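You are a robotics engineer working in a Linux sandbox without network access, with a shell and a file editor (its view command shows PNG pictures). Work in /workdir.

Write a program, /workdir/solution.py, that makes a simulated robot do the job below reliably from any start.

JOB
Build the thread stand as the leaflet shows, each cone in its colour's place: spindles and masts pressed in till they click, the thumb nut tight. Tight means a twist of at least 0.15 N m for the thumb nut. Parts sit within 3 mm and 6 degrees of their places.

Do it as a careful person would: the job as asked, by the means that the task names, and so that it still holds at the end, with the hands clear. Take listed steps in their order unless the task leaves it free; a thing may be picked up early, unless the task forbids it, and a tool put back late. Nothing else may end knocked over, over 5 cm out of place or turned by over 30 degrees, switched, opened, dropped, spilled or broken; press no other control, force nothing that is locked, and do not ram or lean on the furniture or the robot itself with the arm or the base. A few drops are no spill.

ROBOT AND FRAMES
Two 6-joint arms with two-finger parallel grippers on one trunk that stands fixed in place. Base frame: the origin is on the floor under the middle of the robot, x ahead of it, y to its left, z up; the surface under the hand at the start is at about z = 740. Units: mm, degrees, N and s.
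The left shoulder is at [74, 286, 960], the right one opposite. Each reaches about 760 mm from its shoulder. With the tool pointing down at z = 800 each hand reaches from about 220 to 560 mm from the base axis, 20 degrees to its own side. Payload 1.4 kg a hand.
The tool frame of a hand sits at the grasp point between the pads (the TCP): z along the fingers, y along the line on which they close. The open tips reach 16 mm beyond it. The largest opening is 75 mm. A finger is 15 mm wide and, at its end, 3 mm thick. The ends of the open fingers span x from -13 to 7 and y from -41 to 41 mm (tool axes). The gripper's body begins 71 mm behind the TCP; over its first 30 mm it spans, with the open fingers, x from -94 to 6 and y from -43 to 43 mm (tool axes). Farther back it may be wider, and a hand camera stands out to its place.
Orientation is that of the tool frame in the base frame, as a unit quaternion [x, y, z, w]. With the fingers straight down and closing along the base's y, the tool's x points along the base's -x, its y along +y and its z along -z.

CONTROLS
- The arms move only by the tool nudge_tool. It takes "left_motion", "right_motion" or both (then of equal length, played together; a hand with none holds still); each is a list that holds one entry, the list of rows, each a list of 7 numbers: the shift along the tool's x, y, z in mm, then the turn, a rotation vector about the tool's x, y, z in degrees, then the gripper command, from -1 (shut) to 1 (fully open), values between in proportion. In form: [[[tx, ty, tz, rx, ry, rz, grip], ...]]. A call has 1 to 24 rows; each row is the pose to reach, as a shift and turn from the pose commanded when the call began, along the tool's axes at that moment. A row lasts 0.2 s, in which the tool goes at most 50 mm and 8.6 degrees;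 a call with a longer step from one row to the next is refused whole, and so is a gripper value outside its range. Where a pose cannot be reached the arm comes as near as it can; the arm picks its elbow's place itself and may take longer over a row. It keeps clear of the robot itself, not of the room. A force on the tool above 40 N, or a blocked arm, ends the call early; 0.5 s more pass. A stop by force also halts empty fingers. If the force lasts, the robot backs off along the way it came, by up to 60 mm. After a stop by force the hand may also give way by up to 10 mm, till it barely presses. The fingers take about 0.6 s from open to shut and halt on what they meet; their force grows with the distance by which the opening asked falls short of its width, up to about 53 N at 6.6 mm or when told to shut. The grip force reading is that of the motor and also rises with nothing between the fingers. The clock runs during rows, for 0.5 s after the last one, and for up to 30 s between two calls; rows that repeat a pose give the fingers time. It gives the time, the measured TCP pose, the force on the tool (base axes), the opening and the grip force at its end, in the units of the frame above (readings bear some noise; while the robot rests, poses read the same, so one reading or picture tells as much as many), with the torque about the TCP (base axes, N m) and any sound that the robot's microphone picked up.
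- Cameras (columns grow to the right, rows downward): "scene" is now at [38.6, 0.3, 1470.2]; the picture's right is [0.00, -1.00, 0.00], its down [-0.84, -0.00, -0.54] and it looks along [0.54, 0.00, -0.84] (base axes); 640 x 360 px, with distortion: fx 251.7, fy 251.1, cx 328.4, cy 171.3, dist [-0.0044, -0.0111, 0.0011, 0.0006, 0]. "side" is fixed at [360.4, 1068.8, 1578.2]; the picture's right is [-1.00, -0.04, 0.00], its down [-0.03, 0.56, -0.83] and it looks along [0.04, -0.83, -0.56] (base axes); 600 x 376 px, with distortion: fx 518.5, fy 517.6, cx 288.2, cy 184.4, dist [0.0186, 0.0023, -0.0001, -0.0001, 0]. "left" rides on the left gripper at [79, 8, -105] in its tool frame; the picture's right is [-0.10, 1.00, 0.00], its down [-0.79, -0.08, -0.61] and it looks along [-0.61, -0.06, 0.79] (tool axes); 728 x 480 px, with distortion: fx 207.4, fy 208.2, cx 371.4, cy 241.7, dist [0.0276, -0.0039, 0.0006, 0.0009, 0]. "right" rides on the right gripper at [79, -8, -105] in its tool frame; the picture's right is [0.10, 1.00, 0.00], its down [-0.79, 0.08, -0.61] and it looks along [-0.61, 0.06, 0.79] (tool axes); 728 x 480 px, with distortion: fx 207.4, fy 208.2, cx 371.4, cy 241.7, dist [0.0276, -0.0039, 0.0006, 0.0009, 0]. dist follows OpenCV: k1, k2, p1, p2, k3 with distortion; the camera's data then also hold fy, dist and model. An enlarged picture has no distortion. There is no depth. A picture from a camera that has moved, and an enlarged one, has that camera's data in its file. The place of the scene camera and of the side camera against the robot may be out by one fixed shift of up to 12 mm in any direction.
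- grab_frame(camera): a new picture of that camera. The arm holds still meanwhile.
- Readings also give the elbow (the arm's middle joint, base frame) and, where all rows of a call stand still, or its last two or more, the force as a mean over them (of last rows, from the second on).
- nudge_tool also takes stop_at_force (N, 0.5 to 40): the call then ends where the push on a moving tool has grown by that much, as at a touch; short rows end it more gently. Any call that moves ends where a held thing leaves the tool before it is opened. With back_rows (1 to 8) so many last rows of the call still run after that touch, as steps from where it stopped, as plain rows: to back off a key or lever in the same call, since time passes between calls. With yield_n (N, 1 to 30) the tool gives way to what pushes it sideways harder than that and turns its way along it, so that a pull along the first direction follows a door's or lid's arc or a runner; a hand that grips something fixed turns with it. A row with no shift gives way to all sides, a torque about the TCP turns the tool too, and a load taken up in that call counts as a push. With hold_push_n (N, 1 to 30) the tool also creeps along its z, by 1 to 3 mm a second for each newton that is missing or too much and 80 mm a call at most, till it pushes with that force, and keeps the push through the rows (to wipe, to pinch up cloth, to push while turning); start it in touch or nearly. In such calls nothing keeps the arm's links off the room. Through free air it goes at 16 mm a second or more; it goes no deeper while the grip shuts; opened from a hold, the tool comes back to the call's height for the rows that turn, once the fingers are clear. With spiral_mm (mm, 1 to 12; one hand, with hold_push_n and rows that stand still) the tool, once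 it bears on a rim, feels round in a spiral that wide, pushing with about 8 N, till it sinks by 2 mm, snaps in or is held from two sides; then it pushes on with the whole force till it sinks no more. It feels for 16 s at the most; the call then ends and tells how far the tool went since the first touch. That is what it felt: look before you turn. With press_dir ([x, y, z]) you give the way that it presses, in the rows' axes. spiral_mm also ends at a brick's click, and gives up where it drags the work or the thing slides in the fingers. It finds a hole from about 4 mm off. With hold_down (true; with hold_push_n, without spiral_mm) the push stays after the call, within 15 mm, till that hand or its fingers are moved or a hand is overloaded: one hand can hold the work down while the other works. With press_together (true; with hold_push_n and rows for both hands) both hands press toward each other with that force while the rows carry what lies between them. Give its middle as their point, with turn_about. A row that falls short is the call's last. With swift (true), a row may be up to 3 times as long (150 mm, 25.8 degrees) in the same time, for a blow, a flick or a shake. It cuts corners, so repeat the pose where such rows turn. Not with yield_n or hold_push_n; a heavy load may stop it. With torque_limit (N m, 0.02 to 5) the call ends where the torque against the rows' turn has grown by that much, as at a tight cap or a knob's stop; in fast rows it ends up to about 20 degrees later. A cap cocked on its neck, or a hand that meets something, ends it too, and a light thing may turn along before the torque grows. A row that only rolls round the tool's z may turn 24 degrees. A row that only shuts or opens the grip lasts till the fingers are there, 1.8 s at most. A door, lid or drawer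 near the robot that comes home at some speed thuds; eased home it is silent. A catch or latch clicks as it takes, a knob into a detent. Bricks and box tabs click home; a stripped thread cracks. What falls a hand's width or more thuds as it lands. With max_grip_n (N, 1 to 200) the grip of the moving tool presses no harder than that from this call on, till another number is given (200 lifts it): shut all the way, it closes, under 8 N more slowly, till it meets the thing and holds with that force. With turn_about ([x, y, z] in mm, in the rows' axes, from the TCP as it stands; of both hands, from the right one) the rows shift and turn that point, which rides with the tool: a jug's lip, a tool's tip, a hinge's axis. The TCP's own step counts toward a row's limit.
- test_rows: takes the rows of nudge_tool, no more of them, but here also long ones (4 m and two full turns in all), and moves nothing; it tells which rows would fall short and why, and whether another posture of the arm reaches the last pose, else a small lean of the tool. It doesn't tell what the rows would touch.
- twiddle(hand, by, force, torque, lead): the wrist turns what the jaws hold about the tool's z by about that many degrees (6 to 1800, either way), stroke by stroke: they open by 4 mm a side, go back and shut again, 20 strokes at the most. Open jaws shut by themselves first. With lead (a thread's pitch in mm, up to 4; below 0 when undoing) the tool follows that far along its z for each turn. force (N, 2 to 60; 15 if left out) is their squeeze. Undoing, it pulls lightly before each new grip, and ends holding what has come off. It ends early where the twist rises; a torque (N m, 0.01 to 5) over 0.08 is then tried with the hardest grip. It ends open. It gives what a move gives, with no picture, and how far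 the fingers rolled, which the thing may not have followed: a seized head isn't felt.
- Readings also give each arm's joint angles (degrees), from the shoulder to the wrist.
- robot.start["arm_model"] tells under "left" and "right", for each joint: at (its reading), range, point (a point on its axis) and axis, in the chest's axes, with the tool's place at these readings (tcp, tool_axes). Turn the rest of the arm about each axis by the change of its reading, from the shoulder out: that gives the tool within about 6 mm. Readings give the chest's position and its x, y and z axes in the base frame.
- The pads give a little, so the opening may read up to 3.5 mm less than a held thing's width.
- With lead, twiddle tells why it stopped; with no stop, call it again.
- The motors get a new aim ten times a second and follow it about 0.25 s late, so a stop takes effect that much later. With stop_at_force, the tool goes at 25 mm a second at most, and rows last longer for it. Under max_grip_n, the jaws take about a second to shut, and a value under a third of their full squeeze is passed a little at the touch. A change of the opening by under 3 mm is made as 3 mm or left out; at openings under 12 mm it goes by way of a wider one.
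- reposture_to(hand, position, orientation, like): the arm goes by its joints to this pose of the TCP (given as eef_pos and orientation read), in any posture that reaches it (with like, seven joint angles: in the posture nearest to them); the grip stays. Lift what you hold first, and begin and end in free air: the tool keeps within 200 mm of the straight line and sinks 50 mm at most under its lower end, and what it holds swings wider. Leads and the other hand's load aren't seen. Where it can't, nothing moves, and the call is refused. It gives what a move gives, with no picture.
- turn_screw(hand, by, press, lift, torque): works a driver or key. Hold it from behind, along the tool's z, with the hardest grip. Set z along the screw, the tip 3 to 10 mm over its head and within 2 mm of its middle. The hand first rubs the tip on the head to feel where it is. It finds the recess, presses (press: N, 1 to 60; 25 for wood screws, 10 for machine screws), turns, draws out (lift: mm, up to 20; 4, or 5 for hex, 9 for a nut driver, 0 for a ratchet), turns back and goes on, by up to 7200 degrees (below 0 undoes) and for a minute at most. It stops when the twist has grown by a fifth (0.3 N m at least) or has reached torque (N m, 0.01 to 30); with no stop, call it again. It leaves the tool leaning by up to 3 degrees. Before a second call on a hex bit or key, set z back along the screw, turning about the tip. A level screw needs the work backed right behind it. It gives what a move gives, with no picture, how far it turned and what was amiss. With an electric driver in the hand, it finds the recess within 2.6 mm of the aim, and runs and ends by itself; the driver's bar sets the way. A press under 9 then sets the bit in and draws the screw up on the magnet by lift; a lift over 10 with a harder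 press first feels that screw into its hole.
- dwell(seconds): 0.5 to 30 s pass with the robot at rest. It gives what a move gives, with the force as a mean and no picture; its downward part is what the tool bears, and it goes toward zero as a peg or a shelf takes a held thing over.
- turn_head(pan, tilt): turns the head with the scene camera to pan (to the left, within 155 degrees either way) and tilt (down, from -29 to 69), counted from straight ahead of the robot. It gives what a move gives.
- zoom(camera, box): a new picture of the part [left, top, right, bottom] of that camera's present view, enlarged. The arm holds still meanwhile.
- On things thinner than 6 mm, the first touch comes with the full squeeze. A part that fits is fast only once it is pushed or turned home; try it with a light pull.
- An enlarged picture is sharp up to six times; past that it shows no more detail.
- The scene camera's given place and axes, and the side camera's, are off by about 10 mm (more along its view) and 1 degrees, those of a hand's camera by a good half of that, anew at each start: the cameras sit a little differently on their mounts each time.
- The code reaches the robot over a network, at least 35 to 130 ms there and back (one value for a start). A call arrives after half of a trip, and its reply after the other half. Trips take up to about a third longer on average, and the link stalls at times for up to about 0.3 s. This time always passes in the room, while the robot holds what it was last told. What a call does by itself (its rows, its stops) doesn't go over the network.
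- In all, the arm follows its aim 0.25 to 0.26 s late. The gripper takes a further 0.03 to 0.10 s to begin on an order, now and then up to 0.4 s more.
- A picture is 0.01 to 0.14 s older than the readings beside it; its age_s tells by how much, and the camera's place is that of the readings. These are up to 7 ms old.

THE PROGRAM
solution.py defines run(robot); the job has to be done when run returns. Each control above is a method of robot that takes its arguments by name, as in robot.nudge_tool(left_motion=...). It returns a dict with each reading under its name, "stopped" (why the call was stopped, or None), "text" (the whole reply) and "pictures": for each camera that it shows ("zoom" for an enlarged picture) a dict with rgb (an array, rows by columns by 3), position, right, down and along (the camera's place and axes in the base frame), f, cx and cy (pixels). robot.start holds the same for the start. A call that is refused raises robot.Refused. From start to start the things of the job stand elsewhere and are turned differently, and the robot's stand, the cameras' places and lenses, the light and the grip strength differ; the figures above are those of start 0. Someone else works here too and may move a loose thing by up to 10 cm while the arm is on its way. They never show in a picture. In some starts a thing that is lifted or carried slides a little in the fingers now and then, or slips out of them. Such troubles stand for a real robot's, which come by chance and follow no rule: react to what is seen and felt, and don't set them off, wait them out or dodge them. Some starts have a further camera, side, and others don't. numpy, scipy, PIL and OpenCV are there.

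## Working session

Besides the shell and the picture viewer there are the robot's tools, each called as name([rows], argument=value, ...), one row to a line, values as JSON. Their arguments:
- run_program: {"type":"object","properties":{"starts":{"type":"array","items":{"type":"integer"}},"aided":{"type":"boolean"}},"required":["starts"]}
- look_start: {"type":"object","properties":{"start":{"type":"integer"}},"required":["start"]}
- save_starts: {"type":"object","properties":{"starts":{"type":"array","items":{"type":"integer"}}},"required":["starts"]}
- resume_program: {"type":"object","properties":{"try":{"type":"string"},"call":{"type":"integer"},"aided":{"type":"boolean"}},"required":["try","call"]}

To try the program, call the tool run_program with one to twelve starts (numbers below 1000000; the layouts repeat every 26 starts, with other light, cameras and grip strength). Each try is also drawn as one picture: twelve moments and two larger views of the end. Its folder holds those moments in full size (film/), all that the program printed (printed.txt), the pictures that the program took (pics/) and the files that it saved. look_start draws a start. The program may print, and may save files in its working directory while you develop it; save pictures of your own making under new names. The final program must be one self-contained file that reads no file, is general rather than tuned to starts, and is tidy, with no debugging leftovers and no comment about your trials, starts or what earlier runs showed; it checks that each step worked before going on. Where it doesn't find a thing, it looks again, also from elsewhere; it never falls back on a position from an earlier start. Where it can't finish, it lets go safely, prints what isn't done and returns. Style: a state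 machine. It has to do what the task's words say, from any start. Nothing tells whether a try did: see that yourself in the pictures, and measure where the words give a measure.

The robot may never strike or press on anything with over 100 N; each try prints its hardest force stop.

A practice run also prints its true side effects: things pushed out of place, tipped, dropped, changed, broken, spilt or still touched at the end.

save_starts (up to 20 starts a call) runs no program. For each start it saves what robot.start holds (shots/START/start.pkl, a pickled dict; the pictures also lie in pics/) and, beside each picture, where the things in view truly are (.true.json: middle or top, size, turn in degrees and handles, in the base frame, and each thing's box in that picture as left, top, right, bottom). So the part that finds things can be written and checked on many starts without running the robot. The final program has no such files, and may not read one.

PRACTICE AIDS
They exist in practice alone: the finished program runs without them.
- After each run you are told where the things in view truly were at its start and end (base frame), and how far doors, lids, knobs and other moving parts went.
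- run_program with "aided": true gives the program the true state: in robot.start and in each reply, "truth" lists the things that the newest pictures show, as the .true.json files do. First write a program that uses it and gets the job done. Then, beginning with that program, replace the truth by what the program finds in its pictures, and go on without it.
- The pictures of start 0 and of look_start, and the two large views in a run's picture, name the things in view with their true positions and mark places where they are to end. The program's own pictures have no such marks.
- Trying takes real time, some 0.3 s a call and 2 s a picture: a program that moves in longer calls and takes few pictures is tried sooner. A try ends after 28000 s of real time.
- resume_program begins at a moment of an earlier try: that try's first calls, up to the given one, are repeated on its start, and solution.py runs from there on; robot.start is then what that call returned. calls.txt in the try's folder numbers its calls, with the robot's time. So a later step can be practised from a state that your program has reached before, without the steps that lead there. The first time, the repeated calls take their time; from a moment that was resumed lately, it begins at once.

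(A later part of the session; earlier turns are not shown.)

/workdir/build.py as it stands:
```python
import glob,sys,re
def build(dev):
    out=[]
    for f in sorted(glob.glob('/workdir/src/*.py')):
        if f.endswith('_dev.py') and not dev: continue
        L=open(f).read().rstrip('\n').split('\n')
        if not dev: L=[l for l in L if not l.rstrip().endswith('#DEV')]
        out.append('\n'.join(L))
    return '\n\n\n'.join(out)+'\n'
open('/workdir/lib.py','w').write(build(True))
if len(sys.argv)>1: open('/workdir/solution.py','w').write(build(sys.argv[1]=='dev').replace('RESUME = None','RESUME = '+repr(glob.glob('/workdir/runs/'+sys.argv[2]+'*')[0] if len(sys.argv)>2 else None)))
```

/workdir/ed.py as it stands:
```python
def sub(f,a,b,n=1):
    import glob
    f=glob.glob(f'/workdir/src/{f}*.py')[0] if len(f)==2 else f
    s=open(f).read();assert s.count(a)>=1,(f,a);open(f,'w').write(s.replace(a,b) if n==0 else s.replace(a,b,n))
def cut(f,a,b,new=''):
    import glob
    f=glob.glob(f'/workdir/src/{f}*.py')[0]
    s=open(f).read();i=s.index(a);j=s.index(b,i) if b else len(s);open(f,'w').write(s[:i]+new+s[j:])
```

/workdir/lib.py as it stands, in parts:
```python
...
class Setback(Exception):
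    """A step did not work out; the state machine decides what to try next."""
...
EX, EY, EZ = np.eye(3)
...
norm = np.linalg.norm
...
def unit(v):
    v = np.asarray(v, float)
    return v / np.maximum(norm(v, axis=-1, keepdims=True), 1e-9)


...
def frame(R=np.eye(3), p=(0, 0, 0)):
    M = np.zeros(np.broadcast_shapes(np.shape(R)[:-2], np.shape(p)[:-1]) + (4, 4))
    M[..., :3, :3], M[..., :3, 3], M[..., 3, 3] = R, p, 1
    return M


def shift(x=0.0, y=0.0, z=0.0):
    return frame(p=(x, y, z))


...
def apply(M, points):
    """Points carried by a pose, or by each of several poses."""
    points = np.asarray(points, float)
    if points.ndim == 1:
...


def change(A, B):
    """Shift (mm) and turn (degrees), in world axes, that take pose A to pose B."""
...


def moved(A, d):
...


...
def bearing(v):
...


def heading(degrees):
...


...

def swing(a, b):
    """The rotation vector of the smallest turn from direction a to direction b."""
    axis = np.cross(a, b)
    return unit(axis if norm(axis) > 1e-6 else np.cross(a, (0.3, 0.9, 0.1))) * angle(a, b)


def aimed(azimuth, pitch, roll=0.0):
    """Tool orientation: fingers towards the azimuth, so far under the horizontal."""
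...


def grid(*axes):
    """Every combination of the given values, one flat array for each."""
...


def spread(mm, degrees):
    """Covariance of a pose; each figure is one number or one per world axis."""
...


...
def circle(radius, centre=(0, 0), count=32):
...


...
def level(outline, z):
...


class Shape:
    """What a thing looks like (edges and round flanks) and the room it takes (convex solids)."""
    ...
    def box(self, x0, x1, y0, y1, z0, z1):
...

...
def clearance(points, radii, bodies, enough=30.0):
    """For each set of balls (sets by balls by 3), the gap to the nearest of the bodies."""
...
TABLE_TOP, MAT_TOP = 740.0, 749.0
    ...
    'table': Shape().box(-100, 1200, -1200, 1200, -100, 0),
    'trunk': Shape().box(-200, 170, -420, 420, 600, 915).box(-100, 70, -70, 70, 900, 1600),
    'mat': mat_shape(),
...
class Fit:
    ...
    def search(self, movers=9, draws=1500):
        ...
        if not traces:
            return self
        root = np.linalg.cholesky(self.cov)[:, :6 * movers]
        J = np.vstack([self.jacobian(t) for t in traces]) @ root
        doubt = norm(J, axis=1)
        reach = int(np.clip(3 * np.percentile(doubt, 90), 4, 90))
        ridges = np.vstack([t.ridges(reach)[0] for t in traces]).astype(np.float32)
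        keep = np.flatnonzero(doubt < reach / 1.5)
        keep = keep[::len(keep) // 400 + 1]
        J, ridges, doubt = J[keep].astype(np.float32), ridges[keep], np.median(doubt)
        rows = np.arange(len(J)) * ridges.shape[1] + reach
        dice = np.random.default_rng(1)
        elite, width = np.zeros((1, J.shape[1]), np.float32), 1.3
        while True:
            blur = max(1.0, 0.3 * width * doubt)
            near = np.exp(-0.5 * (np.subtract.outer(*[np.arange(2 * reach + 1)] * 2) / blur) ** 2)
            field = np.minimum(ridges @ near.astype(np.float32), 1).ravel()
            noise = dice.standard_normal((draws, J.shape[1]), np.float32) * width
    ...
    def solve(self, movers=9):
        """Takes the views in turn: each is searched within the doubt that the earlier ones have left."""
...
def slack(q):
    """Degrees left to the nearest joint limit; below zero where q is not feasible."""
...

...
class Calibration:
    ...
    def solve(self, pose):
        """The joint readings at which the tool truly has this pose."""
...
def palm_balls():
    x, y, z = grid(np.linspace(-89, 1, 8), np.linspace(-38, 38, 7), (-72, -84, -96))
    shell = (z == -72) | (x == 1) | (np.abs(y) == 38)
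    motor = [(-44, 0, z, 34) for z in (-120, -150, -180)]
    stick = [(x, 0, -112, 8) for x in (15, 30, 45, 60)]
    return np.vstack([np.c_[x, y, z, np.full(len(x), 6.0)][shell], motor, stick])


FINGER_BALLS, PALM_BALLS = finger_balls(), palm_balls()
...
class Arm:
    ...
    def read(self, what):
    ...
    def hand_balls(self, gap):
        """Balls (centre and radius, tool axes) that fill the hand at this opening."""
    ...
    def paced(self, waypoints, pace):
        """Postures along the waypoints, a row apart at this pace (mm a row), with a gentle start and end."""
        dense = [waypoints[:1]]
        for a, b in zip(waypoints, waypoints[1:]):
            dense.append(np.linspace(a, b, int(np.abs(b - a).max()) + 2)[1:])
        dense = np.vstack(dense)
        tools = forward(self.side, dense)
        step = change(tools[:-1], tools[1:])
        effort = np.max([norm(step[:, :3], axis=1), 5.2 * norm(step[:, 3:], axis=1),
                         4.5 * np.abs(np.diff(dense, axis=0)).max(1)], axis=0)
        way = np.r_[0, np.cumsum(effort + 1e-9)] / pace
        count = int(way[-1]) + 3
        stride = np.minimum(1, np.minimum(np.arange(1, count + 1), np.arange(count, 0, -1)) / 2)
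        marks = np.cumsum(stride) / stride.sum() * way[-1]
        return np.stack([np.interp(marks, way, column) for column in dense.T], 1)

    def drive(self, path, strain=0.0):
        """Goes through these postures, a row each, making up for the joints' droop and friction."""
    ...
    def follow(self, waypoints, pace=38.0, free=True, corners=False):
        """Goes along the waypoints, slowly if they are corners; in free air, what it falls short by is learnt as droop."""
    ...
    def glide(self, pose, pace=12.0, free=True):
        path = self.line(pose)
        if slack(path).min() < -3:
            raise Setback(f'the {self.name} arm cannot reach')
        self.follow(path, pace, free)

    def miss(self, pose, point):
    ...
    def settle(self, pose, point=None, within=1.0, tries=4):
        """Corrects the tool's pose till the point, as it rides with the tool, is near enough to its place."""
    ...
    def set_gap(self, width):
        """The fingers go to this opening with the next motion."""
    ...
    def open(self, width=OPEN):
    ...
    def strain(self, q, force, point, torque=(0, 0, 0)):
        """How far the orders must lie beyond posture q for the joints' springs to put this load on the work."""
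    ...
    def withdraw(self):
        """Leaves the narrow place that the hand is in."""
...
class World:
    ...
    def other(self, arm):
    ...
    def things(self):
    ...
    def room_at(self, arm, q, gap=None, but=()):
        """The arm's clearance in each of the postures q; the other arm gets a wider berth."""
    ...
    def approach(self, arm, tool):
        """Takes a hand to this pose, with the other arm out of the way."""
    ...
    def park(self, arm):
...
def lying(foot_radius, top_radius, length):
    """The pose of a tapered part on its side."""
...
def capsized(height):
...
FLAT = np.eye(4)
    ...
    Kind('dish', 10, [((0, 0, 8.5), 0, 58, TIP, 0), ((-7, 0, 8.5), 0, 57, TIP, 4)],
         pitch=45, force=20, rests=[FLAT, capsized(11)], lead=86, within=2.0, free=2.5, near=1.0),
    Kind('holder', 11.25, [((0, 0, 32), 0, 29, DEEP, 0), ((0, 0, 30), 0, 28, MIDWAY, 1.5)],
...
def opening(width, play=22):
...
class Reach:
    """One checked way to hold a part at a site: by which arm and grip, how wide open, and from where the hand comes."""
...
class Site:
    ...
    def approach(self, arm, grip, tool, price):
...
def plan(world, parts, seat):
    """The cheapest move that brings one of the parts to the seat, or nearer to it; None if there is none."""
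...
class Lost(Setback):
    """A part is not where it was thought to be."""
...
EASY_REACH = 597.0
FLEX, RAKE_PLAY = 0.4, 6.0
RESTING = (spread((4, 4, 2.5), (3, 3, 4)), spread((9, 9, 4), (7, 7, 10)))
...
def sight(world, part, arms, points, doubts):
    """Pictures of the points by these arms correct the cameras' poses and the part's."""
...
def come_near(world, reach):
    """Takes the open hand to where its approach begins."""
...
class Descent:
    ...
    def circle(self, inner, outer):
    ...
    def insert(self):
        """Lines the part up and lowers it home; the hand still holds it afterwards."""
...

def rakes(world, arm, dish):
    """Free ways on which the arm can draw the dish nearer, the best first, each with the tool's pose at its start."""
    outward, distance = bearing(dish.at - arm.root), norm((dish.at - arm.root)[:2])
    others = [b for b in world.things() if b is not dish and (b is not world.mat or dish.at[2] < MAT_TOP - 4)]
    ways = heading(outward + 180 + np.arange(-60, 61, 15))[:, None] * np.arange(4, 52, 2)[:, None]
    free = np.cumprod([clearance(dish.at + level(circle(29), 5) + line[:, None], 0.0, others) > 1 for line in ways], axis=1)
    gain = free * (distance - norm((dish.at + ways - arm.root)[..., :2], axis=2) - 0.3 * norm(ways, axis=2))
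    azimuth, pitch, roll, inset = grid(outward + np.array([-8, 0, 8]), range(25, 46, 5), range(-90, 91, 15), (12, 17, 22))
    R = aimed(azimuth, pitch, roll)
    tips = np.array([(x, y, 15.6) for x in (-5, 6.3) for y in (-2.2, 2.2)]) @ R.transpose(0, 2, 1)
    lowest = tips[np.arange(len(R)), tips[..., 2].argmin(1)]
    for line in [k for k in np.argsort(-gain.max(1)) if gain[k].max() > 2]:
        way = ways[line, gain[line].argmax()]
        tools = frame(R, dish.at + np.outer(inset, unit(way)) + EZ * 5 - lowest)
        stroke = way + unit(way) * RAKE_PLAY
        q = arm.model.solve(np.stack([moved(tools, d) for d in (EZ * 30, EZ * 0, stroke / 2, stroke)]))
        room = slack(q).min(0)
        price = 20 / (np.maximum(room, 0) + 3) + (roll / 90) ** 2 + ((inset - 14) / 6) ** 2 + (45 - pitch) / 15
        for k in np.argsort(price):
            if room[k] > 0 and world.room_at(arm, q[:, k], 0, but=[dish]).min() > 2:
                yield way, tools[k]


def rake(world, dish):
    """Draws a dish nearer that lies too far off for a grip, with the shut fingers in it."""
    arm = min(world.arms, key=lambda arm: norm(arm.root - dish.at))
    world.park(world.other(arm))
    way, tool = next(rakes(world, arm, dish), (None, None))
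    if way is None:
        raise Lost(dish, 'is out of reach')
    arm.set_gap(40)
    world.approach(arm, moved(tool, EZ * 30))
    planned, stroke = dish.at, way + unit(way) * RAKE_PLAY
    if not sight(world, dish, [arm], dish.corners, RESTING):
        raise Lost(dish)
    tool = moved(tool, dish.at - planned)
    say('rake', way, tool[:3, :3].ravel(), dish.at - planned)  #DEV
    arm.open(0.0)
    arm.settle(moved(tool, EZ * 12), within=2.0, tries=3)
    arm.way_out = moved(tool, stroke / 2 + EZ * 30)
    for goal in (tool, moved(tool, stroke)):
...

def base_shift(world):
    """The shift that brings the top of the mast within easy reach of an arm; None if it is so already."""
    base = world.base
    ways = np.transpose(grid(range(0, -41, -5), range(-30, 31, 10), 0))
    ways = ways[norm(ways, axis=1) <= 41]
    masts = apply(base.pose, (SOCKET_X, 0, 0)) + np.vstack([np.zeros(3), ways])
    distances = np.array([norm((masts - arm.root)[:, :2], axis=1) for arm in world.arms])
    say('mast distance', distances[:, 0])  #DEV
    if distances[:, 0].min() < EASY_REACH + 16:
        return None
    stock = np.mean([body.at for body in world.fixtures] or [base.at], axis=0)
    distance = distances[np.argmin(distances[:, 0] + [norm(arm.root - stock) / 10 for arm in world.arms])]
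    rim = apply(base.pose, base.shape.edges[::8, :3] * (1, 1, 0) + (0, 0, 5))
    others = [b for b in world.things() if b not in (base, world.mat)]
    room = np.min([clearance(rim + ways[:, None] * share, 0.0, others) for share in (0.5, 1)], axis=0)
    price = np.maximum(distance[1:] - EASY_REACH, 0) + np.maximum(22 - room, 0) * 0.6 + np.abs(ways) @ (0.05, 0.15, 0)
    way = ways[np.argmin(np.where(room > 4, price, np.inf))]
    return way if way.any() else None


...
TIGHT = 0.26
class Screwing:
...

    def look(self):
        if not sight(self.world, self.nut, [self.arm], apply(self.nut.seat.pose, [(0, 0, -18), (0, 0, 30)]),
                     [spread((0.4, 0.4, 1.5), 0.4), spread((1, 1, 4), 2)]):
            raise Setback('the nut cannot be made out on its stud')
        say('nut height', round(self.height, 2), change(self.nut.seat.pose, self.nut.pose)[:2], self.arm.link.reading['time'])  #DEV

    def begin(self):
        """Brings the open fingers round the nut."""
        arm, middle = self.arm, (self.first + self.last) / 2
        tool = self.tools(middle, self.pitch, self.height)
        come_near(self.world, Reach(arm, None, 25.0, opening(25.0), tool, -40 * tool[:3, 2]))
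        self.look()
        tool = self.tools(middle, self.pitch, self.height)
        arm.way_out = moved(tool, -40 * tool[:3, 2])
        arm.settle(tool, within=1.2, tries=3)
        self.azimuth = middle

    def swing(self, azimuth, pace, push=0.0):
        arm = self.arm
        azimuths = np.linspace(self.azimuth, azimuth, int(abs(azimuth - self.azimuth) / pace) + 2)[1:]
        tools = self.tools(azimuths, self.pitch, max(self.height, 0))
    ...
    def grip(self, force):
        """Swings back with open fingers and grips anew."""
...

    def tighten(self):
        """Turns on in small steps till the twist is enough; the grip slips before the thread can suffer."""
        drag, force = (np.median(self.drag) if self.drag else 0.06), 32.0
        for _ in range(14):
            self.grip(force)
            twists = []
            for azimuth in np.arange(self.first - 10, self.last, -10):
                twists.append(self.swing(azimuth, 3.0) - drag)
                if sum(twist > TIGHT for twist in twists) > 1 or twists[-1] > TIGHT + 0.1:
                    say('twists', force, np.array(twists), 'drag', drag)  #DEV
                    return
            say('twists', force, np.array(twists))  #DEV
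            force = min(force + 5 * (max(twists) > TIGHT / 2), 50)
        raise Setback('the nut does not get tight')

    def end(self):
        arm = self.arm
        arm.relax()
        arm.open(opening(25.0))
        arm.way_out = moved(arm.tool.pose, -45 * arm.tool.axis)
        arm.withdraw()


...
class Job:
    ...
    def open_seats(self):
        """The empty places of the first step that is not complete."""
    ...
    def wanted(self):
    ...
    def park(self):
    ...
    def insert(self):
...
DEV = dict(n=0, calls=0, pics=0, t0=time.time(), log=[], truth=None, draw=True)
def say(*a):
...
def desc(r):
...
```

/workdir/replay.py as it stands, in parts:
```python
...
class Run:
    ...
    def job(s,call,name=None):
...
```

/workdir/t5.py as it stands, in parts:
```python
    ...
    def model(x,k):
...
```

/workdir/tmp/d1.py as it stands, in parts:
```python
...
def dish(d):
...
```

```bash
cd /workdir; cat src/57_survey.py src/58_search.py
```

```text
# ---------------------------------------------------------------- searching pictures for things

# A colour is a line in (red less green, blue less green, lightness), counted from the mat's tone, and its width.
COLOURS = {
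    'green': ((-0.25, -0.3, -0.4), (-0.58, -0.46, -0.4), (0.12, 0.12, 0.8)),
    'navy': ((0.08, 0.17, -0.3), (0.0, 0.48, -0.3), (0.08, 0.08, 0.8)),
    'pink': ((0.3, 0.18, 0.2), (0.9, 0.46, -0.1), (0.11, 0.09, 0.8)),
    'yellow': ((0.1, -0.42, 0.2), (0.28, -0.95, -0.2), (0.1, 0.1, 0.8)),
    'brass': ((0.22, -0.55, -0.8), (0.34, -0.95, -0.3), (0.11, 0.13, 0.8)),
    'glare': ((0.07, -0.1, 0.5), (0.12, -0.6, 0.3), (0.06, 0.06, 0.12)),
    'red': ((0.75, -0.1, -0.4), (1.15, -0.2, -0.4), (0.14, 0.12, 0.8)),
    'wood': ((0.15, -0.22, 0.3), (0.25, -0.33, -0.3), (0.05, 0.06, 0.4)),
    'white': ((0.12, -0.11, -0.35), (0.1, -0.08, 0.5), (0.04, 0.05, 0.2)),
    'paper': ((0.12, -0.1, -0.6), (0.09, -0.08, 0.6), (0.07, 0.07, 0.3)),
    'grey': ((0.09, -0.05, -0.7), (0.11, -0.08, 0.3), (0.035, 0.045, 0.3)),
    'slate': ((0.09, -0.02, -0.9), (0.1, -0.02, -0.1), (0.035, 0.04, 0.3)),
    'black': ((0.08, -0.04, -1.2), (0.12, -0.09, -0.6), (0.05, 0.06, 0.2)),
}
PAINT = {'base': ['black'], 'leaflet': ['paper'], 'spindle block': ['wood'], 'mast block': ['wood'],
         'spindle': ['grey'], 'dish': ['green'], 'holder': ['white'], 'navy cone': ['navy'], 'pink cone': ['pink'],
         'yellow cone': ['yellow'], 'black mast': ['black'], 'silver mast': ['grey'], 'guide': ['red'],
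         'collar': ['slate'], 'nut': ['brass', 'glare']}
BLOCKS = {'spindle': ('spindle block', 3.8), 'black mast': ('mast block', 3.0), 'silver mast': ('mast block', 3.0)}
CELL = 2.0
PLAN = np.dstack(np.meshgrid(np.arange(270, 1300, CELL), np.arange(-760, 860, CELL), [MAT_TOP], indexing='ij'))
WORKPLACE = (np.abs(PLAN[..., 0] - 605) < 315) & (np.abs(PLAN[..., 1]) < 740)
EYE_DOUBT = spread(14, 1.5)
PEG_HEIGHT, CLUTTER_HEIGHT = 8.0, 25.0


def blurred(image, mm):
    return cv2.GaussianBlur(np.float32(image), (0, 0), mm / CELL)


def likeness(tint, colour):
    """From 0 to 1: how near each tint is to the colour."""
    a, b, width = np.float32(COLOURS[colour])
    way, off = (b - a) / width, (tint - a) / width
    off -= np.clip(off @ way / (way @ way), 0, 1)[..., None] * way
    return np.exp(-((off ** 2).sum(-1) / 3) ** 2)


def find_mat(view):
    """Finds the pale blue mat, and by its outline the true pose of the camera."""
    blue = view.tone[..., 2] - view.tone[..., 0]
    mask = cv2.morphologyEx(np.uint8(blue > np.percentile(blue, 93) - 0.2), cv2.MORPH_OPEN, np.ones((9, 9)))
    plan = view.sample(np.float32(mask), view.project(PLAN[::4, ::4])[0]) * view.covers(PLAN[::4, ::4])
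    offsets = np.dstack(np.meshgrid(*[np.arange(-60, 61) * 4 * CELL] * 2, indexing='ij'))
    found = []
    for turn in range(-30, 31, 2):
        beyond = (np.abs(offsets @ about(2, turn)[:2, :2]) - MAT_HALF).max(2)
        match = cv2.filter2D(plan, -1, np.float32(2 * (beyond < 0) - (beyond < 30)), borderType=cv2.BORDER_CONSTANT)
        found.append((match.max(), shift(*PLAN[::4, ::4].reshape(-1, 3)[match.argmax()]) @ spin(turn)))
    mat = Body('mat', max(found, key=by_score)[1])
    sketch = copy.copy(view)
    sketch.tone = cv2.GaussianBlur(np.float32(np.dstack([mask] * 3)), (0, 0), 0.8)
    fit = Fit([(sketch, mat)], {view.eye: EYE_DOUBT, mat: spread((15, 15, 0), (0, 0, 1.5))})
    fit.search().refine((12, 8, 5, 3, 2)).pairs = [(view, mat)]
    if fit.refine((2, 1.5, 1)).support()[0] < 0.55:
        raise Setback('the mat was not found')
    return mat


class Scan:
    """A view laid out on the table's plan, where things are sought by colour and proven by their edges."""

    def __init__(self, world, view):
        self.world, self.view = world, view
        self.tone = view.sample(view.tone, view.project(PLAN)[0])
        self.seen = view.covers(PLAN)
        self.on_mat = world.off_mat(PLAN)[0]
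        bare = self.open_ground() & (self.on_mat < -8)
        if bare.sum() < 300:
            raise Setback('too little of the mat is in view')
        mixing = np.float32([[1, 0, 1 / 3], [-1, -1, 1 / 3], [0, 1, 1 / 3]])
        self.tint = (self.tone - np.median(self.tone[bare], axis=0)) @ mixing
        self.sharp = (norm(np.dstack(np.gradient(self.tone, axis=(0, 1))), axis=2) > 0.13) & (np.abs(self.on_mat) > 4)

    def backdrop(self, points):
        """The spots of the plan before which these points appear."""
        eye = self.view.eye.at
        return eye + (points - eye) * (eye[2] - MAT_TOP) / np.maximum(eye[2] - points[..., 2:], 20)

    def cast(self, points):
        """The cells (column, row) of these points' spots."""
        return ((self.backdrop(points) - PLAN[0, 0]) / CELL)[..., 1::-1]

    def draw(self, canvas, shape, pose, corner=(0, 0)):
        for corners in shape.corners:
            cells = np.clip(self.cast(apply(pose, corners)) - corner, -3000, 3000)
            cv2.fillConvexPoly(canvas, cv2.convexHull(np.int32(cells * 16)), 1, shift=4)
        return canvas

    def open_ground(self, but=()):
        """The cells that are in view and that nothing known hides."""
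        known = np.zeros(self.seen.shape, np.uint8)
        for body in self.world.scenery(self.view.eye):
            if body.kind != 'mat' and body not in but and self.view.faces(body):
                self.draw(known, body.shape, body.pose)
        return self.seen & (cv2.dilate(known, np.ones((3, 3))) == 0)

    def evidence(self, name, but=()):
        """For each cell: 1 if it has this thing's colour, -1 if not, 0 if it cannot be seen."""
        return (2 * np.max([likeness(self.tint, colour) for colour in PAINT[name]], axis=0) - 1) * self.open_ground(but)

    def spots(self, evidence, size, count):
        """The middles of sharply outlined patches of about this size that have the colour, the clearest first."""
        colour = np.maximum(evidence, 0) * (np.abs(self.on_mat) > 2.5)
        score = (blurred(colour, size / 2) - 0.8 * blurred(colour, min(size * 1.5, 120))) * WORKPLACE
        score *= np.minimum(blurred(self.sharp * (evidence != 0), size / 2) * size / 3, 1)
        peaks = (score == cv2.dilate(score, np.ones((int(size / CELL) * 2 + 1,) * 2))) & (score > 0.04)
        return PLAN[peaks][np.argsort(-score[peaks])][:count]

    def placed(self, shape, R, spot):
        """The pose, turned by R and resting on the ground, in which the shape's middle appears before the spot."""
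        ray = spot - self.view.eye.at
        height = (MAT_TOP + TABLE_TOP) / 2 + R[2] @ shape.ball[0] - (shape.tips @ R[2]).min()
        for _ in range(2):
            middle = spot + ray * (height - spot[2]) / ray[2]
            pose = self.world.grounded(shape, frame(R, middle - R @ shape.ball[0]))
            height = apply(pose, shape.ball[0])[2]
        return moved(pose, (spot + ray * (height - spot[2]) / ray[2] - middle) * (1, 1, 0))

    def match(self, evidence, shape, pose, play):
        """How well the shape's silhouette fits the evidence at best within so many millimetres, and the shift to there."""
        cells = self.cast(apply(pose, shape.tips))
        low, high, play = np.int32(cells.min(0)) - 4, np.int32(cells.max(0)) + 6, int(play / CELL)
        if (high - low).max() > 600:
            return -1.0, np.zeros(3)
        inner = self.draw(np.zeros((high - low)[::-1], np.uint8), shape, pose, low)
        band = cv2.dilate(inner, np.ones((7, 7))) - inner
        kernel = np.float32(inner / max(inner.sum(), 1) - 0.5 * band / max(band.sum(), 1))
        around = cv2.warpAffine(evidence, np.c_[np.eye(2), play - low], tuple(int(n) for n in high - low + 2 * play))
        _, best, _, cell = cv2.minMaxLoc(cv2.matchTemplate(around, kernel, cv2.TM_CCORR))
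        return best / 1.5, np.array([cell[1] - play, cell[0] - play, 0]) * CELL

    def guesses(self, evidence, shape, turns, spot):
        """Poses near the spot, one for each of the orientations, with their fit to the evidence."""
        found = []
        for R in turns:
            fit, way = self.match(evidence, shape, self.placed(shape, R, spot), 0.7 * shape.ball[1])
            found.append((fit, self.placed(shape, R, spot + way)))
        return found

    def turns(self, part, spot):
        """The orientations in which the part may rest at the spot; at the mat's edge it may lean."""
        kind, radius = KINDS[part.kind], part.shape.ball[1]
        turns = [about(2, yaw) @ rest[:3, :3] for rest in kind.rests
                 for yaw in ([0] if kind.round and abs(rest[2, 2]) > 0.9 else range(0, 360, 12 if radius > 20 else 20))]
        beyond, outward = self.world.off_mat(spot)
        if abs(beyond) < radius + 15:
            lean = np.cross(EZ, outward) * np.degrees(np.arctan2(6.5, radius))
            turns += [rotation(lean * k) @ R for R in turns if abs(R[2, 2]) > 0.9 for k in (1, 1.8)]
        return turns

    def prove(self, body, evidence, guesses, doubt, tries):
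        """Gives the body the guessed pose that explains the most edges, made exact by them; tells how sure that is."""
        guesses = sorted(guesses, key=lambda guess: -guess[0] - 0.08 * (guess[1][2, 2] > 0.5))
        found = [(0.0, 0.0, body.pose)]
        for fit, body.pose in guesses[:tries]:
            if fit > max(0.2, guesses[0][0] - 0.15) and self.world.gauge([self.view], body, doubt(body), 0.35):
                edges = Trace(self.view, body, self.world.scenery(self.view.eye), 2.0).support(1.2)
                fit = self.match(evidence, body.shape, body.pose, CELL)[0]
                if fit > 0.2 and len(edges) > 40:
                    worth = (edges - 0.35).sum() * (fit + 0.5) * (0.8 if body.axis[2] < -0.5 else 1)
                    found.append((worth, edges.mean() + 0.4 * fit, body.pose))
        _, score, body.pose = max(found, key=by_score)
        return score

    def doubt(self, part):
        """How far a resting part may be from a guess."""
        if abs(self.world.off_mat(part.middle)[0]) > part.shape.ball[1] + 5:
            return spread((2.5, 2.5, 0.3), (0.7, 0.7, 5))
        ray = np.r_[unit(part.middle - self.view.eye.at), 0, 0, 0]
        return spread((2.5, 2.5, 1), (4, 4, 5)) + np.outer(ray, ray) * 4

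    def parts(self, name, count, but=()):
        """Up to so many loose parts of this name that are not known yet, the surest first."""
        evidence, found = self.evidence(name, but), []
        size = np.sort(np.ptp(Part(name, FLAT).shape.tips, axis=0))[1] * 0.6 + 2
        phantoms = [p for p in self.world.phantoms if p.name == name and self.view.eye is self.world.head.eye]
        for spot in self.spots(evidence, min(size, 30), count + 7):
            if sum(score > 0.95 for score, _ in found) >= count:
                break
            part = Part(name, FLAT)
            guesses = self.guesses(evidence, part.shape, self.turns(part, spot), spot)
            score = self.prove(part, evidence, guesses, self.doubt, 26 if size < 25 else 6)
            score -= 0.3 * sum(norm(p.middle - part.middle) < 15 for p in phantoms)
            say('spot', name, spot, round(max(g[0] for g in guesses), 2), round(score, 2), part.at, angle(part.axis, EZ).round())  #DEV
            part.score = score  #DEV
            twins = [entry for entry in found if norm(part.middle - entry[1].middle) < size]
            if score > max([0.65] + [twin[0] for twin in twins]):
                found = [entry for entry in found if entry not in twins] + [(score, part)]
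        return [part for _, part in sorted(found, key=by_score, reverse=True)[:count]]

    def upright(self, kind, size, count, yaws):
        """Things of this kind that stand level, with their scores, the best first."""
        evidence, found = self.evidence(kind), []
        evidence[self.on_mat < 4 if kind == 'leaflet' else self.on_mat > 12] = -1
        for spot in self.spots(evidence, size, count):
            body = Body(kind, FLAT)
            for _ in range(4 if kind == 'leaflet' else 1):
                guesses = self.guesses(evidence, body.shape, about(2, yaws), spot)
                spot = self.backdrop(apply(max(guesses, key=by_score)[1], body.shape.ball[0]))
            score = self.prove(body, evidence, guesses, lambda _: spread((3, 3, 0), (0, 0, 4)), 6)
            say('spot', kind, spot, round(max(g[0] for g in guesses), 2), round(score, 2), body.at, bearing(body.pose[:3, 0]).round())  #DEV
            if score:
                found.append((score, body))
        return sorted(found, key=by_score, reverse=True)

    def find_stock(self):
        """Adds the missing spindles and masts that stand in blocks, and these blocks."""
        world, found = self.world, []
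        for kind in dict.fromkeys(stand for name, (stand, _) in BLOCKS.items() if world.missing(name)):
            blocks = [block for _, block in self.upright(kind, 16, 9, np.arange(-45, 45, 15))]
            for block in blocks + [b for b in world.fixtures if b.kind == kind]:
                for name in [name for name, (stand, _) in BLOCKS.items() if stand == kind]:
                    stand = Body(kind, block.pose)
                    part = Part(name, shift(z=BLOCKS[name][1]), KINDS[name].lead, stand)
                    fit = Fit([(self.view, stand), (self.view, part)], {stand: spread((2, 2, 0), (0, 0, 3))},
                              lambda _: [stand, part]).search().refine()
                    part.attach(None)
                    found.append((min(fit.support(part)[0], fit.support(stand)[0] + 0.1), stand, part))
        for score, stand, part in sorted(found, key=by_score, reverse=True):
            if score > 0.5 and world.missing(part.name) and all(norm(p.at - part.at) > 25 for p in world.parts):
                say('stocked', part.name, round(score, 2), stand.at, bearing(stand.pose[:3, 0]).round())  #DEV
                world.fixtures = [b for b in world.fixtures if norm(b.at - stand.at) > 25] + [stand]
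                world.parts.append(part)

    def find_parts(self, names):
        """Adds those of these parts that are missing and in view."""
        world = self.world
        for name in names:
            if world.missing(name):
                world.parts += self.parts(name, world.missing(name))
            if world.missing(name) and PAINT[name] != PAINT['base']:
                world.parts += self.parts(name, world.missing(name), but=[world.base])
        for collar in world.loose('collar'):
            self.seat_on_peg(collar)

    def seat_on_peg(self, collar):
        """The collar is kept on a peg, which it hides from above."""
        pegs = [b for b in self.world.fixtures if b.kind == 'peg']
        ray = collar.at - self.view.eye.at
        raised = moved(collar.pose, ray * (MAT_TOP + PEG_HEIGHT - collar.at[2]) / ray[2])
        if collar.axis[2] > 0.9 and (not pegs or norm(raised[:2, 3] - pegs[0].at[:2]) < 4):
            collar.pose = raised
            if not pegs:
                self.world.fixtures.append(Body('peg', shift(*raised[:2, 3], MAT_TOP)))

    def find_base(self):
        world = self.world
        base = world.base or Body('base', FLAT)
        before = base.pose
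        if not world.base or not world.gauge([self.view], base, BASE_PUSHED, 0.6):
            base.pose = shift(z=-1000)
            found = [body.pose for score, body in self.upright('base', 70, 3, np.arange(0, 360, 10)) if score > 0.7]
            base.pose = found[0] if found else before
            if not found:
                raise Setback('the base was not found')
        if norm(change(before, base.pose)) < 2:
            base.pose = before
        else:
            world.base, world.base_play = base, BASE_PUSHED

    def shows(self, part, least):
        """Whether the part is about where it is thought to be, or cannot be seen from here."""
        probe = len(Trace(self.view, part, self.world.scenery(self.view.eye)).uv)
        before = part.local
        support = self.world.gauge([self.view], part, spread((1.5, 1.5, 1.5), 1.5), least)
        if part.seat or norm(change(before, part.local)[:3]) < 3:
            part.local = before
        return probe < 20 or support > 0

    def review(self):
        """Forgets the parts that are no longer where they were."""
        world = self.world
        uppermost = {tuple(p.seat.local[:2, 3]): p for p in sorted(world.fitted(), key=lambda p: p.seat.step)}
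        gone = [p for p in world.loose() if not self.shows(p, 0.5)]
        gone += [p for p in uppermost.values() if not KINDS[p.kind].snaps and not self.shows(p, 0.35)]
        say('gone', [p.name for p in gone])  #DEV
        world.parts = [p for p in world.parts if p not in gone]

    def clutter(self):
        """Low solids round whatever else shows edges on the workplace."""
        on_table = apply(inv(self.world.mat.pose), PLAN)[..., 0] > -MAT_HALF[0]
        ground = cv2.erode(np.uint8(self.open_ground() & WORKPLACE & on_table), np.ones((5, 5)))
        mask = cv2.morphologyEx(ground * self.sharp, cv2.MORPH_CLOSE, np.ones((7, 7)))
        mask = cv2.morphologyEx(mask, cv2.MORPH_OPEN, np.ones((7, 7)))
        found = []
        for outline in cv2.findContours(mask, cv2.RETR_EXTERNAL, cv2.CHAIN_APPROX_SIMPLE)[0]:
            if cv2.contourArea(outline) * CELL ** 2 > 500:
                cells = cv2.approxPolyDP(cv2.convexHull(outline), 1.0, True)[:, 0]
                ring = PLAN[cells[:, 1], cells[:, 0], :2]
                solid = Shape().solid(np.vstack([level(ring, z) for z in (TABLE_TOP, TABLE_TOP + CLUTTER_HEIGHT)]))
                found.append(Body('clutter', FLAT, shape=solid))
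        return found
# ---------------------------------------------------------------- looking round

OVERVIEW = np.array([(250, -680, 740), (250, 720, 740), (900, 680, 740), (900, -560, 740), (980, 0, 1020)])
SEARCH_ORDER = ('navy cone', 'pink cone', 'yellow cone', 'holder', 'dish', 'guide', 'collar', 'nut',
                'black mast', 'silver mast', 'spindle')
CALIBRATION_POSES = (((420, 200, 990), -10, 70, 0), ((520, 120, 1010), -40, 55, 30), ((480, 330, 980), -30, 65, -50))


def aim_head(world, pan):
    """Turns the head to the table and finds the mat, from which everything else is measured."""
    link = world.link
    link.call('turn_head', pan=pan, tilt=55)
    picture = link.call('grab_frame', camera='scene')['pictures']['scene']
    world.head = Camera(link, 'scene', Body('lens', camera_pose(picture)), picture)
    view = world.head.mosaic(OVERVIEW)
    world.mat = find_mat(view)
    return view


def survey(world, view):
    """Brings the world up to date with a view of the whole table."""
    scan = Scan(world, view)
    scan.find_base()
    if not world.leaflet:
        world.leaflet = next((body for _, body in scan.upright('leaflet', 120, 2, np.arange(-40, 41, 4))), None)
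    scan.review()
    scan.find_stock()
    scan.find_parts(SEARCH_ORDER)
    world.clutter = scan.clutter()
    dev_survey(world, view)  #DEV


def undisturbed(world):
    """Whether a glance with the head shows the base and the loose parts where they were."""
    bodies = [world.base, *world.loose()]
    view = world.head.closeup(np.vstack([apply(b.pose, b.shape.tips) for b in bodies]), 10)
    found = [Trace(view, body, world.scenery(view.eye), 2.0).support(2.0) for body in bodies]
    say('glance', ' '.join(f'{b.kind[:3]}{e.mean():.2f}/{len(e)}' for b, e in zip(bodies, found) if len(e) and e.mean() < 0.6))  #DEV
    return all(len(edges) < 30 or edges.mean() > 0.33 for edges in found)


def search(world, name):
    """Looks for a part with the hand cameras, from one side after another."""
    spots = [p.middle for p in world.phantoms if p.name == name][-1:]
    spots += list(apply(world.mat.pose, [(x, y, 0) for x in (130, -80) for y in (-130, 130, -380, 380)]))
    for spot in spots:
        for arm in sorted(world.arms, key=lambda arm: norm(arm.root - spot)):
            world.park(world.other(arm))
            if world.watch(arm, spot + level(circle(30, count=8), 25), dips=(42, 70), distances=(200, 320), may_hide=0.25):
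                view = arm.camera.mosaic(spot + level(circle(190, count=12), 0), 400.0)
                world.locate([view])
                with contextlib.suppress(Setback):
                    Scan(world, view).find_parts([name])
                break
        if world.loose(name):
            return True
    return False


def calibrate(world, arm):
    """Learns where the arm's camera is: on the hand by the fingers, in the room by the things on the mat."""
    lens, glimpses, located = Body('lens', np.eye(4)), [], 0
    arm.set_gap(OPEN)
    world.park(world.other(arm))
    for place, azimuth, pitch, roll in CALIBRATION_POSES:
        place = np.multiply(place, (1, arm.side, 1)) + EY * world.base.at[1]
        world.travel(arm, arm.model.solve(frame(aimed(azimuth * arm.side, pitch, roll * arm.side), place)))
        world.base_play = BASE_PUSHED
        located += world.locate([arm.camera.whole()])
        tips = apply(arm.tool.pose, [(x, y, z) for y in (-42, 42) for x, z in ((6, 16), (-30, -15), (6, -30))])
        glimpses.append(arm.camera.closeup(tips, 12))
        glimpses[-1].eye = lens
    lens.pose = arm.model.mount()
    H = np.eye(len(arm.model.values))[Calibration.MOUNT]
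    fingers = [Body(f.kind, f.local) for f in arm.fingers]
    fit = Fit(list(itertools.product(glimpses, fingers)), {lens: arm.model.doubt(H)}).search().refine()
    dev_fit('fingers', fit)  #DEV
    if located < 2 or fit.support()[0] < 0.6:
        raise Setback(f'the {arm.name} camera cannot find its place')
    arm.model.learn(H, *fit.outcome(lens))
    arm.update()
```

```bash
cd /workdir; for r in runs/030_*; do echo $r; grep -E "twists|screwing" $r/say.txt | tail -4 | cut -c1-150; done
```

```text
runs/030_start55
[672] twists 32.0 [-0.02  0.   -0.03  0.04 -0.02  0.03  0.02  0.12  0.13]
[684] twists 32.0 [ 0.19  0.3   0.24  0.13 -0.03  0.12  0.25  0.18 -0.01]
[696] twists 37.0 [0.02 0.3  0.19 0.11 0.   0.2  0.25 0.17 0.07]
[703] twists 42.0 [-0.05  0.15  0.31  0.35] drag 0.05
runs/030_start60
[578] screwing right 35 76.75 -19.25
[714] twists 32.0 [ 0.01 -0.02  0.02  0.03 -0.06  0.03  0.01 -0.01 -0.02]
[723] twists 32.0 [0.05 0.15 0.29 0.26 0.36] drag 0.05
runs/030_start61
[544] screwing right 35 74.25 -21.75
[676] twists 32.0 [0.15 0.23 0.33 0.3 ] drag 0.05
runs/030_start63
[772] twists 32.0 [-0.02 -0.03 -0.01 -0.03 -0.02 -0.01]
[781] twists 32.0 [ 0.03  0.06  0.11 -0.02 -0.05  0.15]
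[790] twists 37.0 [-0.09  0.19  0.23  0.26  0.11  0.02]
[797] twists 42.0 [ 0.08 -0.03  0.3   0.32] drag 0.06
runs/030_start66
[688] twists 32.0 [ 0.03 -0.08  0.04  0.02 -0.01  0.  ]
[697] twists 32.0 [ 0.02  0.05 -0.05  0.11  0.15  0.18]
[706] twists 37.0 [-0.12  0.22  0.29  0.26  0.2   0.15]
[714] twists 42.0 [ 0.17 -0.04  0.09  0.36  0.29] drag 0.03
runs/030_start68
[545] screwing right 25 35.0 -37.5
[693] twists 32.0 [0.06 0.15 0.13 0.06 0.19 0.22 0.2 ]
[699] twists 37.0 [0.06 0.19 0.58] drag 0.04
runs/030_start69
[758] screwing right 35 75.0 -17.5
[881] twists 32.0 [ 0.   -0.06 -0.01  0.03 -0.03 -0.04 -0.03 -0.06  0.01]
[890] twists 32.0 [0.04 0.05 0.13 0.19 0.3  0.3 ] drag 0.06
runs/030_start71
runs/030_start73
[501] screwing right 35 69.25 -26.75
[618] twists 32.0 [-0.02  0.    0.03  0.    0.01  0.03  0.02  0.05  0.05]
[624] twists 32.0 [0.13 0.23 0.42] drag 0.03
runs/030_start74
[662] screwing left 35 5.0 -65.0
[833] twists 32.0 [0.12 0.05 0.21 0.24 0.36 0.32] drag 0.02
runs/030_start76
[581] screwing right 30 42.5 -37.5
[717] twists 32.0 [-0.01  0.02  0.06  0.25  0.2   0.17  0.13]
[725] twists 37.0 [0.27 0.25 0.15 0.05 0.27] drag 0.03
runs/030_start77
[767] twists 32.0 [0.06 0.05 0.17 0.33 0.22 0.2 ]
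[776] twists 37.0 [ 0.21  0.27  0.15  0.12 -0.03  0.09]
[785] twists 42.0 [-0.11  0.29  0.21  0.21  0.    0.16]
[791] twists 47.0 [-0.1   0.32  0.58] drag 0.06
```

```bash
cd /workdir; cat > tmp/e1.py <<'E'
import sys;sys.path.insert(0,'/workdir')
from ed import *
sub('25',"""    'trunk': Shape().box(-200, 170, -420, 420, 600, 915).box(-100, 70, -70, 70, 900, 1600),""",
"""    'trunk': Shape().box(-200, 183, -420, 420, 600, 915).box(-100, 120, -370, 370, 900, 1080).box(-100, 70, -70, 70, 900, 1600),""")
sub('45',"np.linspace(-89, 1, 8), np.linspace(-38, 38, 7)","np.linspace(-99, 1, 9), np.linspace(-38, 38, 7)")
sub('45','''        dense = [waypoints[:1]]
''','''        if np.isnan(waypoints).any():
            raise Setback(f'the {self.name} arm cannot reach')
        dense = [waypoints[:1]]
''')
sub('45','''        path = self.line(pose)
        if slack(path).min() < -3:
            raise Setback(f'the {self.name} arm cannot reach')
        self.follow(path, pace, free)
''','''        self.follow(self.line(pose), pace, free)
''')
sub('30','''        keep = keep[::len(keep) // 400 + 1]
''','''        if not len(keep):
            return self
        keep = keep[::len(keep) // 400 + 1]
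''')
sub('55',"rests=[FLAT, capsized(11)], lead=86","rests=[FLAT, capsized(11), lying(29, 29, 11)], lead=86")
cut('60','def rakes(','def base_shift(','''def rakes(world, arm, dish):
    """Free ways on which the arm can draw the dish nearer, the best first, each with the tool's first pose and its stroke."""
    outward, distance = bearing(dish.at - arm.root), norm((dish.at - arm.root)[:2])
    others = [b for b in world.things() if b is not dish and (b is not world.mat or dish.at[2] < MAT_TOP - 4)]
    ways = heading(outward + 180 + np.arange(-60, 61, 15))[:, None] * np.arange(4, 52, 2)[:, None]
    free = np.cumprod([clearance(dish.at + level(circle(29), 5) + line[:, None], 0.0, others) > 1 for line in ways], axis=1)
    gain = free * (distance - norm((dish.at + ways - arm.root)[..., :2], axis=2) - 0.3 * norm(ways, axis=2))
    azimuth, pitch, roll, inset = grid(outward + np.array([-8, 0, 8]), range(25, 46, 5), range(-90, 91, 15), range(0, 17, 4))
    R, balls = aimed(azimuth, pitch, roll), arm.hand_balls(0)[:2 * len(FINGER_BALLS)]
    undersides = balls[:, :3] @ R.transpose(0, 2, 1) - np.outer(balls[:, 3], EZ)
    lowest = undersides[np.arange(len(R)), undersides[..., 2].argmin(1)]
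    for line in [k for k in np.argsort(-gain.max(1)) if gain[k].max() > 2]:
        way = ways[line, gain[line].argmax()]
        offsets = np.outer(inset, unit(way)) + EZ * RAKE_HEIGHT - lowest
        placed = undersides + offsets[:, None]
        play = 27 - ((norm(placed[..., :2], axis=2) + balls[:, 3]) * (placed[..., 2] < 12)).max(1)
        tools, strokes = frame(R, dish.at + offsets), way + np.outer(np.clip(play, 0, 10), unit(way))
        q = arm.model.solve(np.stack([moved(tools, d) for d in (EZ * 30, EZ * 0, strokes / 2, strokes)]))
        room = slack(q).min(0)
        price = 20 / (np.maximum(room, 0) + 3) + (roll / 90) ** 2 + 12 / np.maximum(play, 1) + (45 - pitch) / 15
        for k in np.argsort(price):
            if room[k] > 0 and play[k] > 2.5 and world.room_at(arm, q[:, k], 0, but=[dish]).min() > 2:
                say('rakes', azimuth[k] - outward, pitch[k], roll[k], inset[k], play[k], room[k])  #DEV
                yield way, tools[k], strokes[k]


def rake(world, dish):
    """Draws a dish nearer that lies too far off for a grip, with the shut fingers in it."""
    arm = min(world.arms, key=lambda arm: norm(arm.root - dish.at))
    world.park(world.other(arm))
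    way, tool, stroke = next(rakes(world, arm, dish), [None] * 3)
    if way is None:
        raise Lost(dish, 'is out of reach')
    arm.set_gap(40)
    world.approach(arm, moved(tool, EZ * 30))
    planned = dish.at
    if not sight(world, dish, [arm], dish.corners, RESTING):
        raise Lost(dish)
    tool = moved(tool, dish.at - planned)
    say('rake', way, tool[:3, :3].ravel(), dish.at - planned)  #DEV
    arm.open(0.0)
    arm.way_out = moved(tool, EZ * 30)
    if not arm.settle(moved(tool, EZ * 9), within=2.0, tries=4):
        raise Setback('the fingers do not get over the dish')
    for goal in (tool, moved(tool, stroke)):
        path = arm.paced(np.vstack([arm.q, arm.line(goal)]), 3.0)
        arm.way_out = moved(goal, EZ * 30)
        arm.drive(path, arm.strain(path[-1], -EZ * 0.7, dish.at))
        say('raked', change(goal, arm.tool.pose), arm.read('ft_force'))  #DEV
    dish.pose = moved(dish.pose, way)
    arm.glide(moved(arm.tool.pose, EZ * 2 - unit(way) * 7), 4.0, free=False)
    arm.way_out = moved(arm.tool.pose, EZ * 35)
    arm.withdraw()


''')
sub('60',"FLEX, RAKE_PLAY = 0.4, 6.0","FLEX, RAKE_HEIGHT = 0.4, 4.5")
cut('65','    def look(self):','    def swing(','''    def look(self):
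        """Measures the nut's height on its stud; tells whether it could be seen."""
        seen = sight(self.world, self.nut, [self.arm], apply(self.nut.seat.pose, [(0, 0, -18), (0, 0, 30)]),
                     [spread((0.4, 0.4, 1.5), 0.4), spread((1, 1, 4), 2)])
        say('nut height', seen, round(self.height, 2), change(self.nut.seat.pose, self.nut.pose)[:2], self.arm.link.reading['time'])  #DEV
        return seen

    def begin(self):
        """Looks at the nut from a little way off and brings the open fingers round it."""
        arm, middle = self.arm, (self.first + self.last) / 2
        tool = self.tools(middle, self.pitch, self.height)
        come_near(self.world, Reach(arm, None, 25.0, opening(25.0), tool, -40 * tool[:3, 2]))
        if not self.look():
            raise Setback('the nut cannot be made out on its stud')
        tool = self.tools(middle, self.pitch, self.height)
        arm.way_out = moved(tool, -40 * tool[:3, 2])
        arm.settle(tool, within=1.2, tries=3)
        self.azimuth = middle

''')
sub('65','''            self.look()
            stalls +=''','''            if not self.look():
                self.end()
                self.begin()
            stalls +=''')
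cut('65','    def tighten(self):','    def end(self):','''    def twist_on(self, force):
        """One stroke in small steps; tells the twists felt, and stops as soon as they are enough."""
        drag, twists = (np.median(self.drag) if self.drag else 0.06), []
        self.grip(force)
        for azimuth in np.arange(self.first - 10, self.last, -10):
            twists.append(self.swing(azimuth, 3.0) - drag)
            if sum(twist > TIGHT for twist in twists) > 1 or twists[-1] > TIGHT + 0.1:
                break
        say('twists', force, np.array(twists), 'drag', drag)  #DEV
        return np.array(twists)

    def tighten(self):
        """Turns on till the twist has been enough in several steps; the grip slips before the thread can suffer."""
        force, proofs = 34.0, 0
        for _ in range(14):
            twists = self.twist_on(force)
            proofs += (twists > TIGHT).sum() + (twists > TIGHT + 0.1).sum()
            if proofs >= 4:
                return
            force = min(force + 5 * (twists.max() > TIGHT / 2), 48)
        raise Setback('the nut does not get tight')

''')
E
python3 tmp/e1.py && python3 build.py && cat > tmp/f6.py <<'E'
import sys;sys.path.insert(0,'/workdir')
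from replay import *
import time
lib.say=print
for run,c,ats in (('030_start71',205,[]),('029_start63',185,[(778,240,740),(749,260,740),(787,347,740),(753,338,740),(735,200,740),(725,150,740)])):
  r=Run(run);j=r.job(c,'choose');w=j.world;d=j.wanted()[0];home=d.at
  for at in [home]+ats:
    d.pose=shift(*at);w.parts=[p for p in w.parts if p is d or norm(p.at-d.at)>80 or at is home]
    for k in range(3):
        t=time.time();m=plan(w,[d],j.open_seats()[0])
        if m: print(at,'plan',desc(m.taking),desc(m.putting));break
        arm=min(w.arms,key=lambda a:norm(a.root-d.at))
        way,tool,st=next(rakes(w,arm,d),(None,None,None))
        if way is None: print(at,'NONE',norm((d.at-arm.root)[:2]));break
        print(at,way,norm((d.at-arm.root)[:2]),time.time()-t);d.pose=moved(d.pose,way)
E
python3 tmp/f6.py
```

```text
Traceback (most recent call last):
  File "/workdir/tmp/f6.py", line 13, in <module>
    way,tool,st=next(rakes(w,arm,d),(None,None,None))
                ~~~~^^^^^^^^^^^^^^^^^^^^^^^^^^^^^^^^^
  File "/workdir/lib.py", line 2285, in rakes
    q = arm.model.solve(np.stack([moved(tools, d) for d in (EZ * 30, EZ * 0, strokes / 2, strokes)]))
                                  ~~~~~^^^^^^^^^^
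  File "/workdir/lib.py", line 85, in moved
    R = rotation(d[3:]) @ A[:3, :3] if len(d) > 3 else A[..., :3, :3]
        ~~~~~~~~^^^^^^^
  File "/workdir/lib.py", line 36, in rotation
    return cv2.Rodrigues(np.radians(np.asarray(vector, float)))[0]
           ~~~~~~~~~~~~~^^^^^^^^^^^^^^^^^^^^^^^^^^^^^^^^^^^^^^^
cv2.error: OpenCV(4.12.0) /io/opencv/modules/calib3d/src/calibration_base.cpp:131: error: (-2:Unspecified error) in function 'void cv::Rodrigues(cv::InputArray, cv::OutputArray, cv::OutputArray)'
> Input matrix must be 1x3 or 3x1 for a rotation vector, or 3x3 for a rotation matrix:
>     '((srcSz == Size(3, 1) || srcSz == Size(1, 3)) && srccn == 1) || (srcSz == Size(1, 1) && srccn == 3) || (srcSz == Size(3, 3) && srccn == 1)'
> where
>     'srcSz' is [3 x 972]
```

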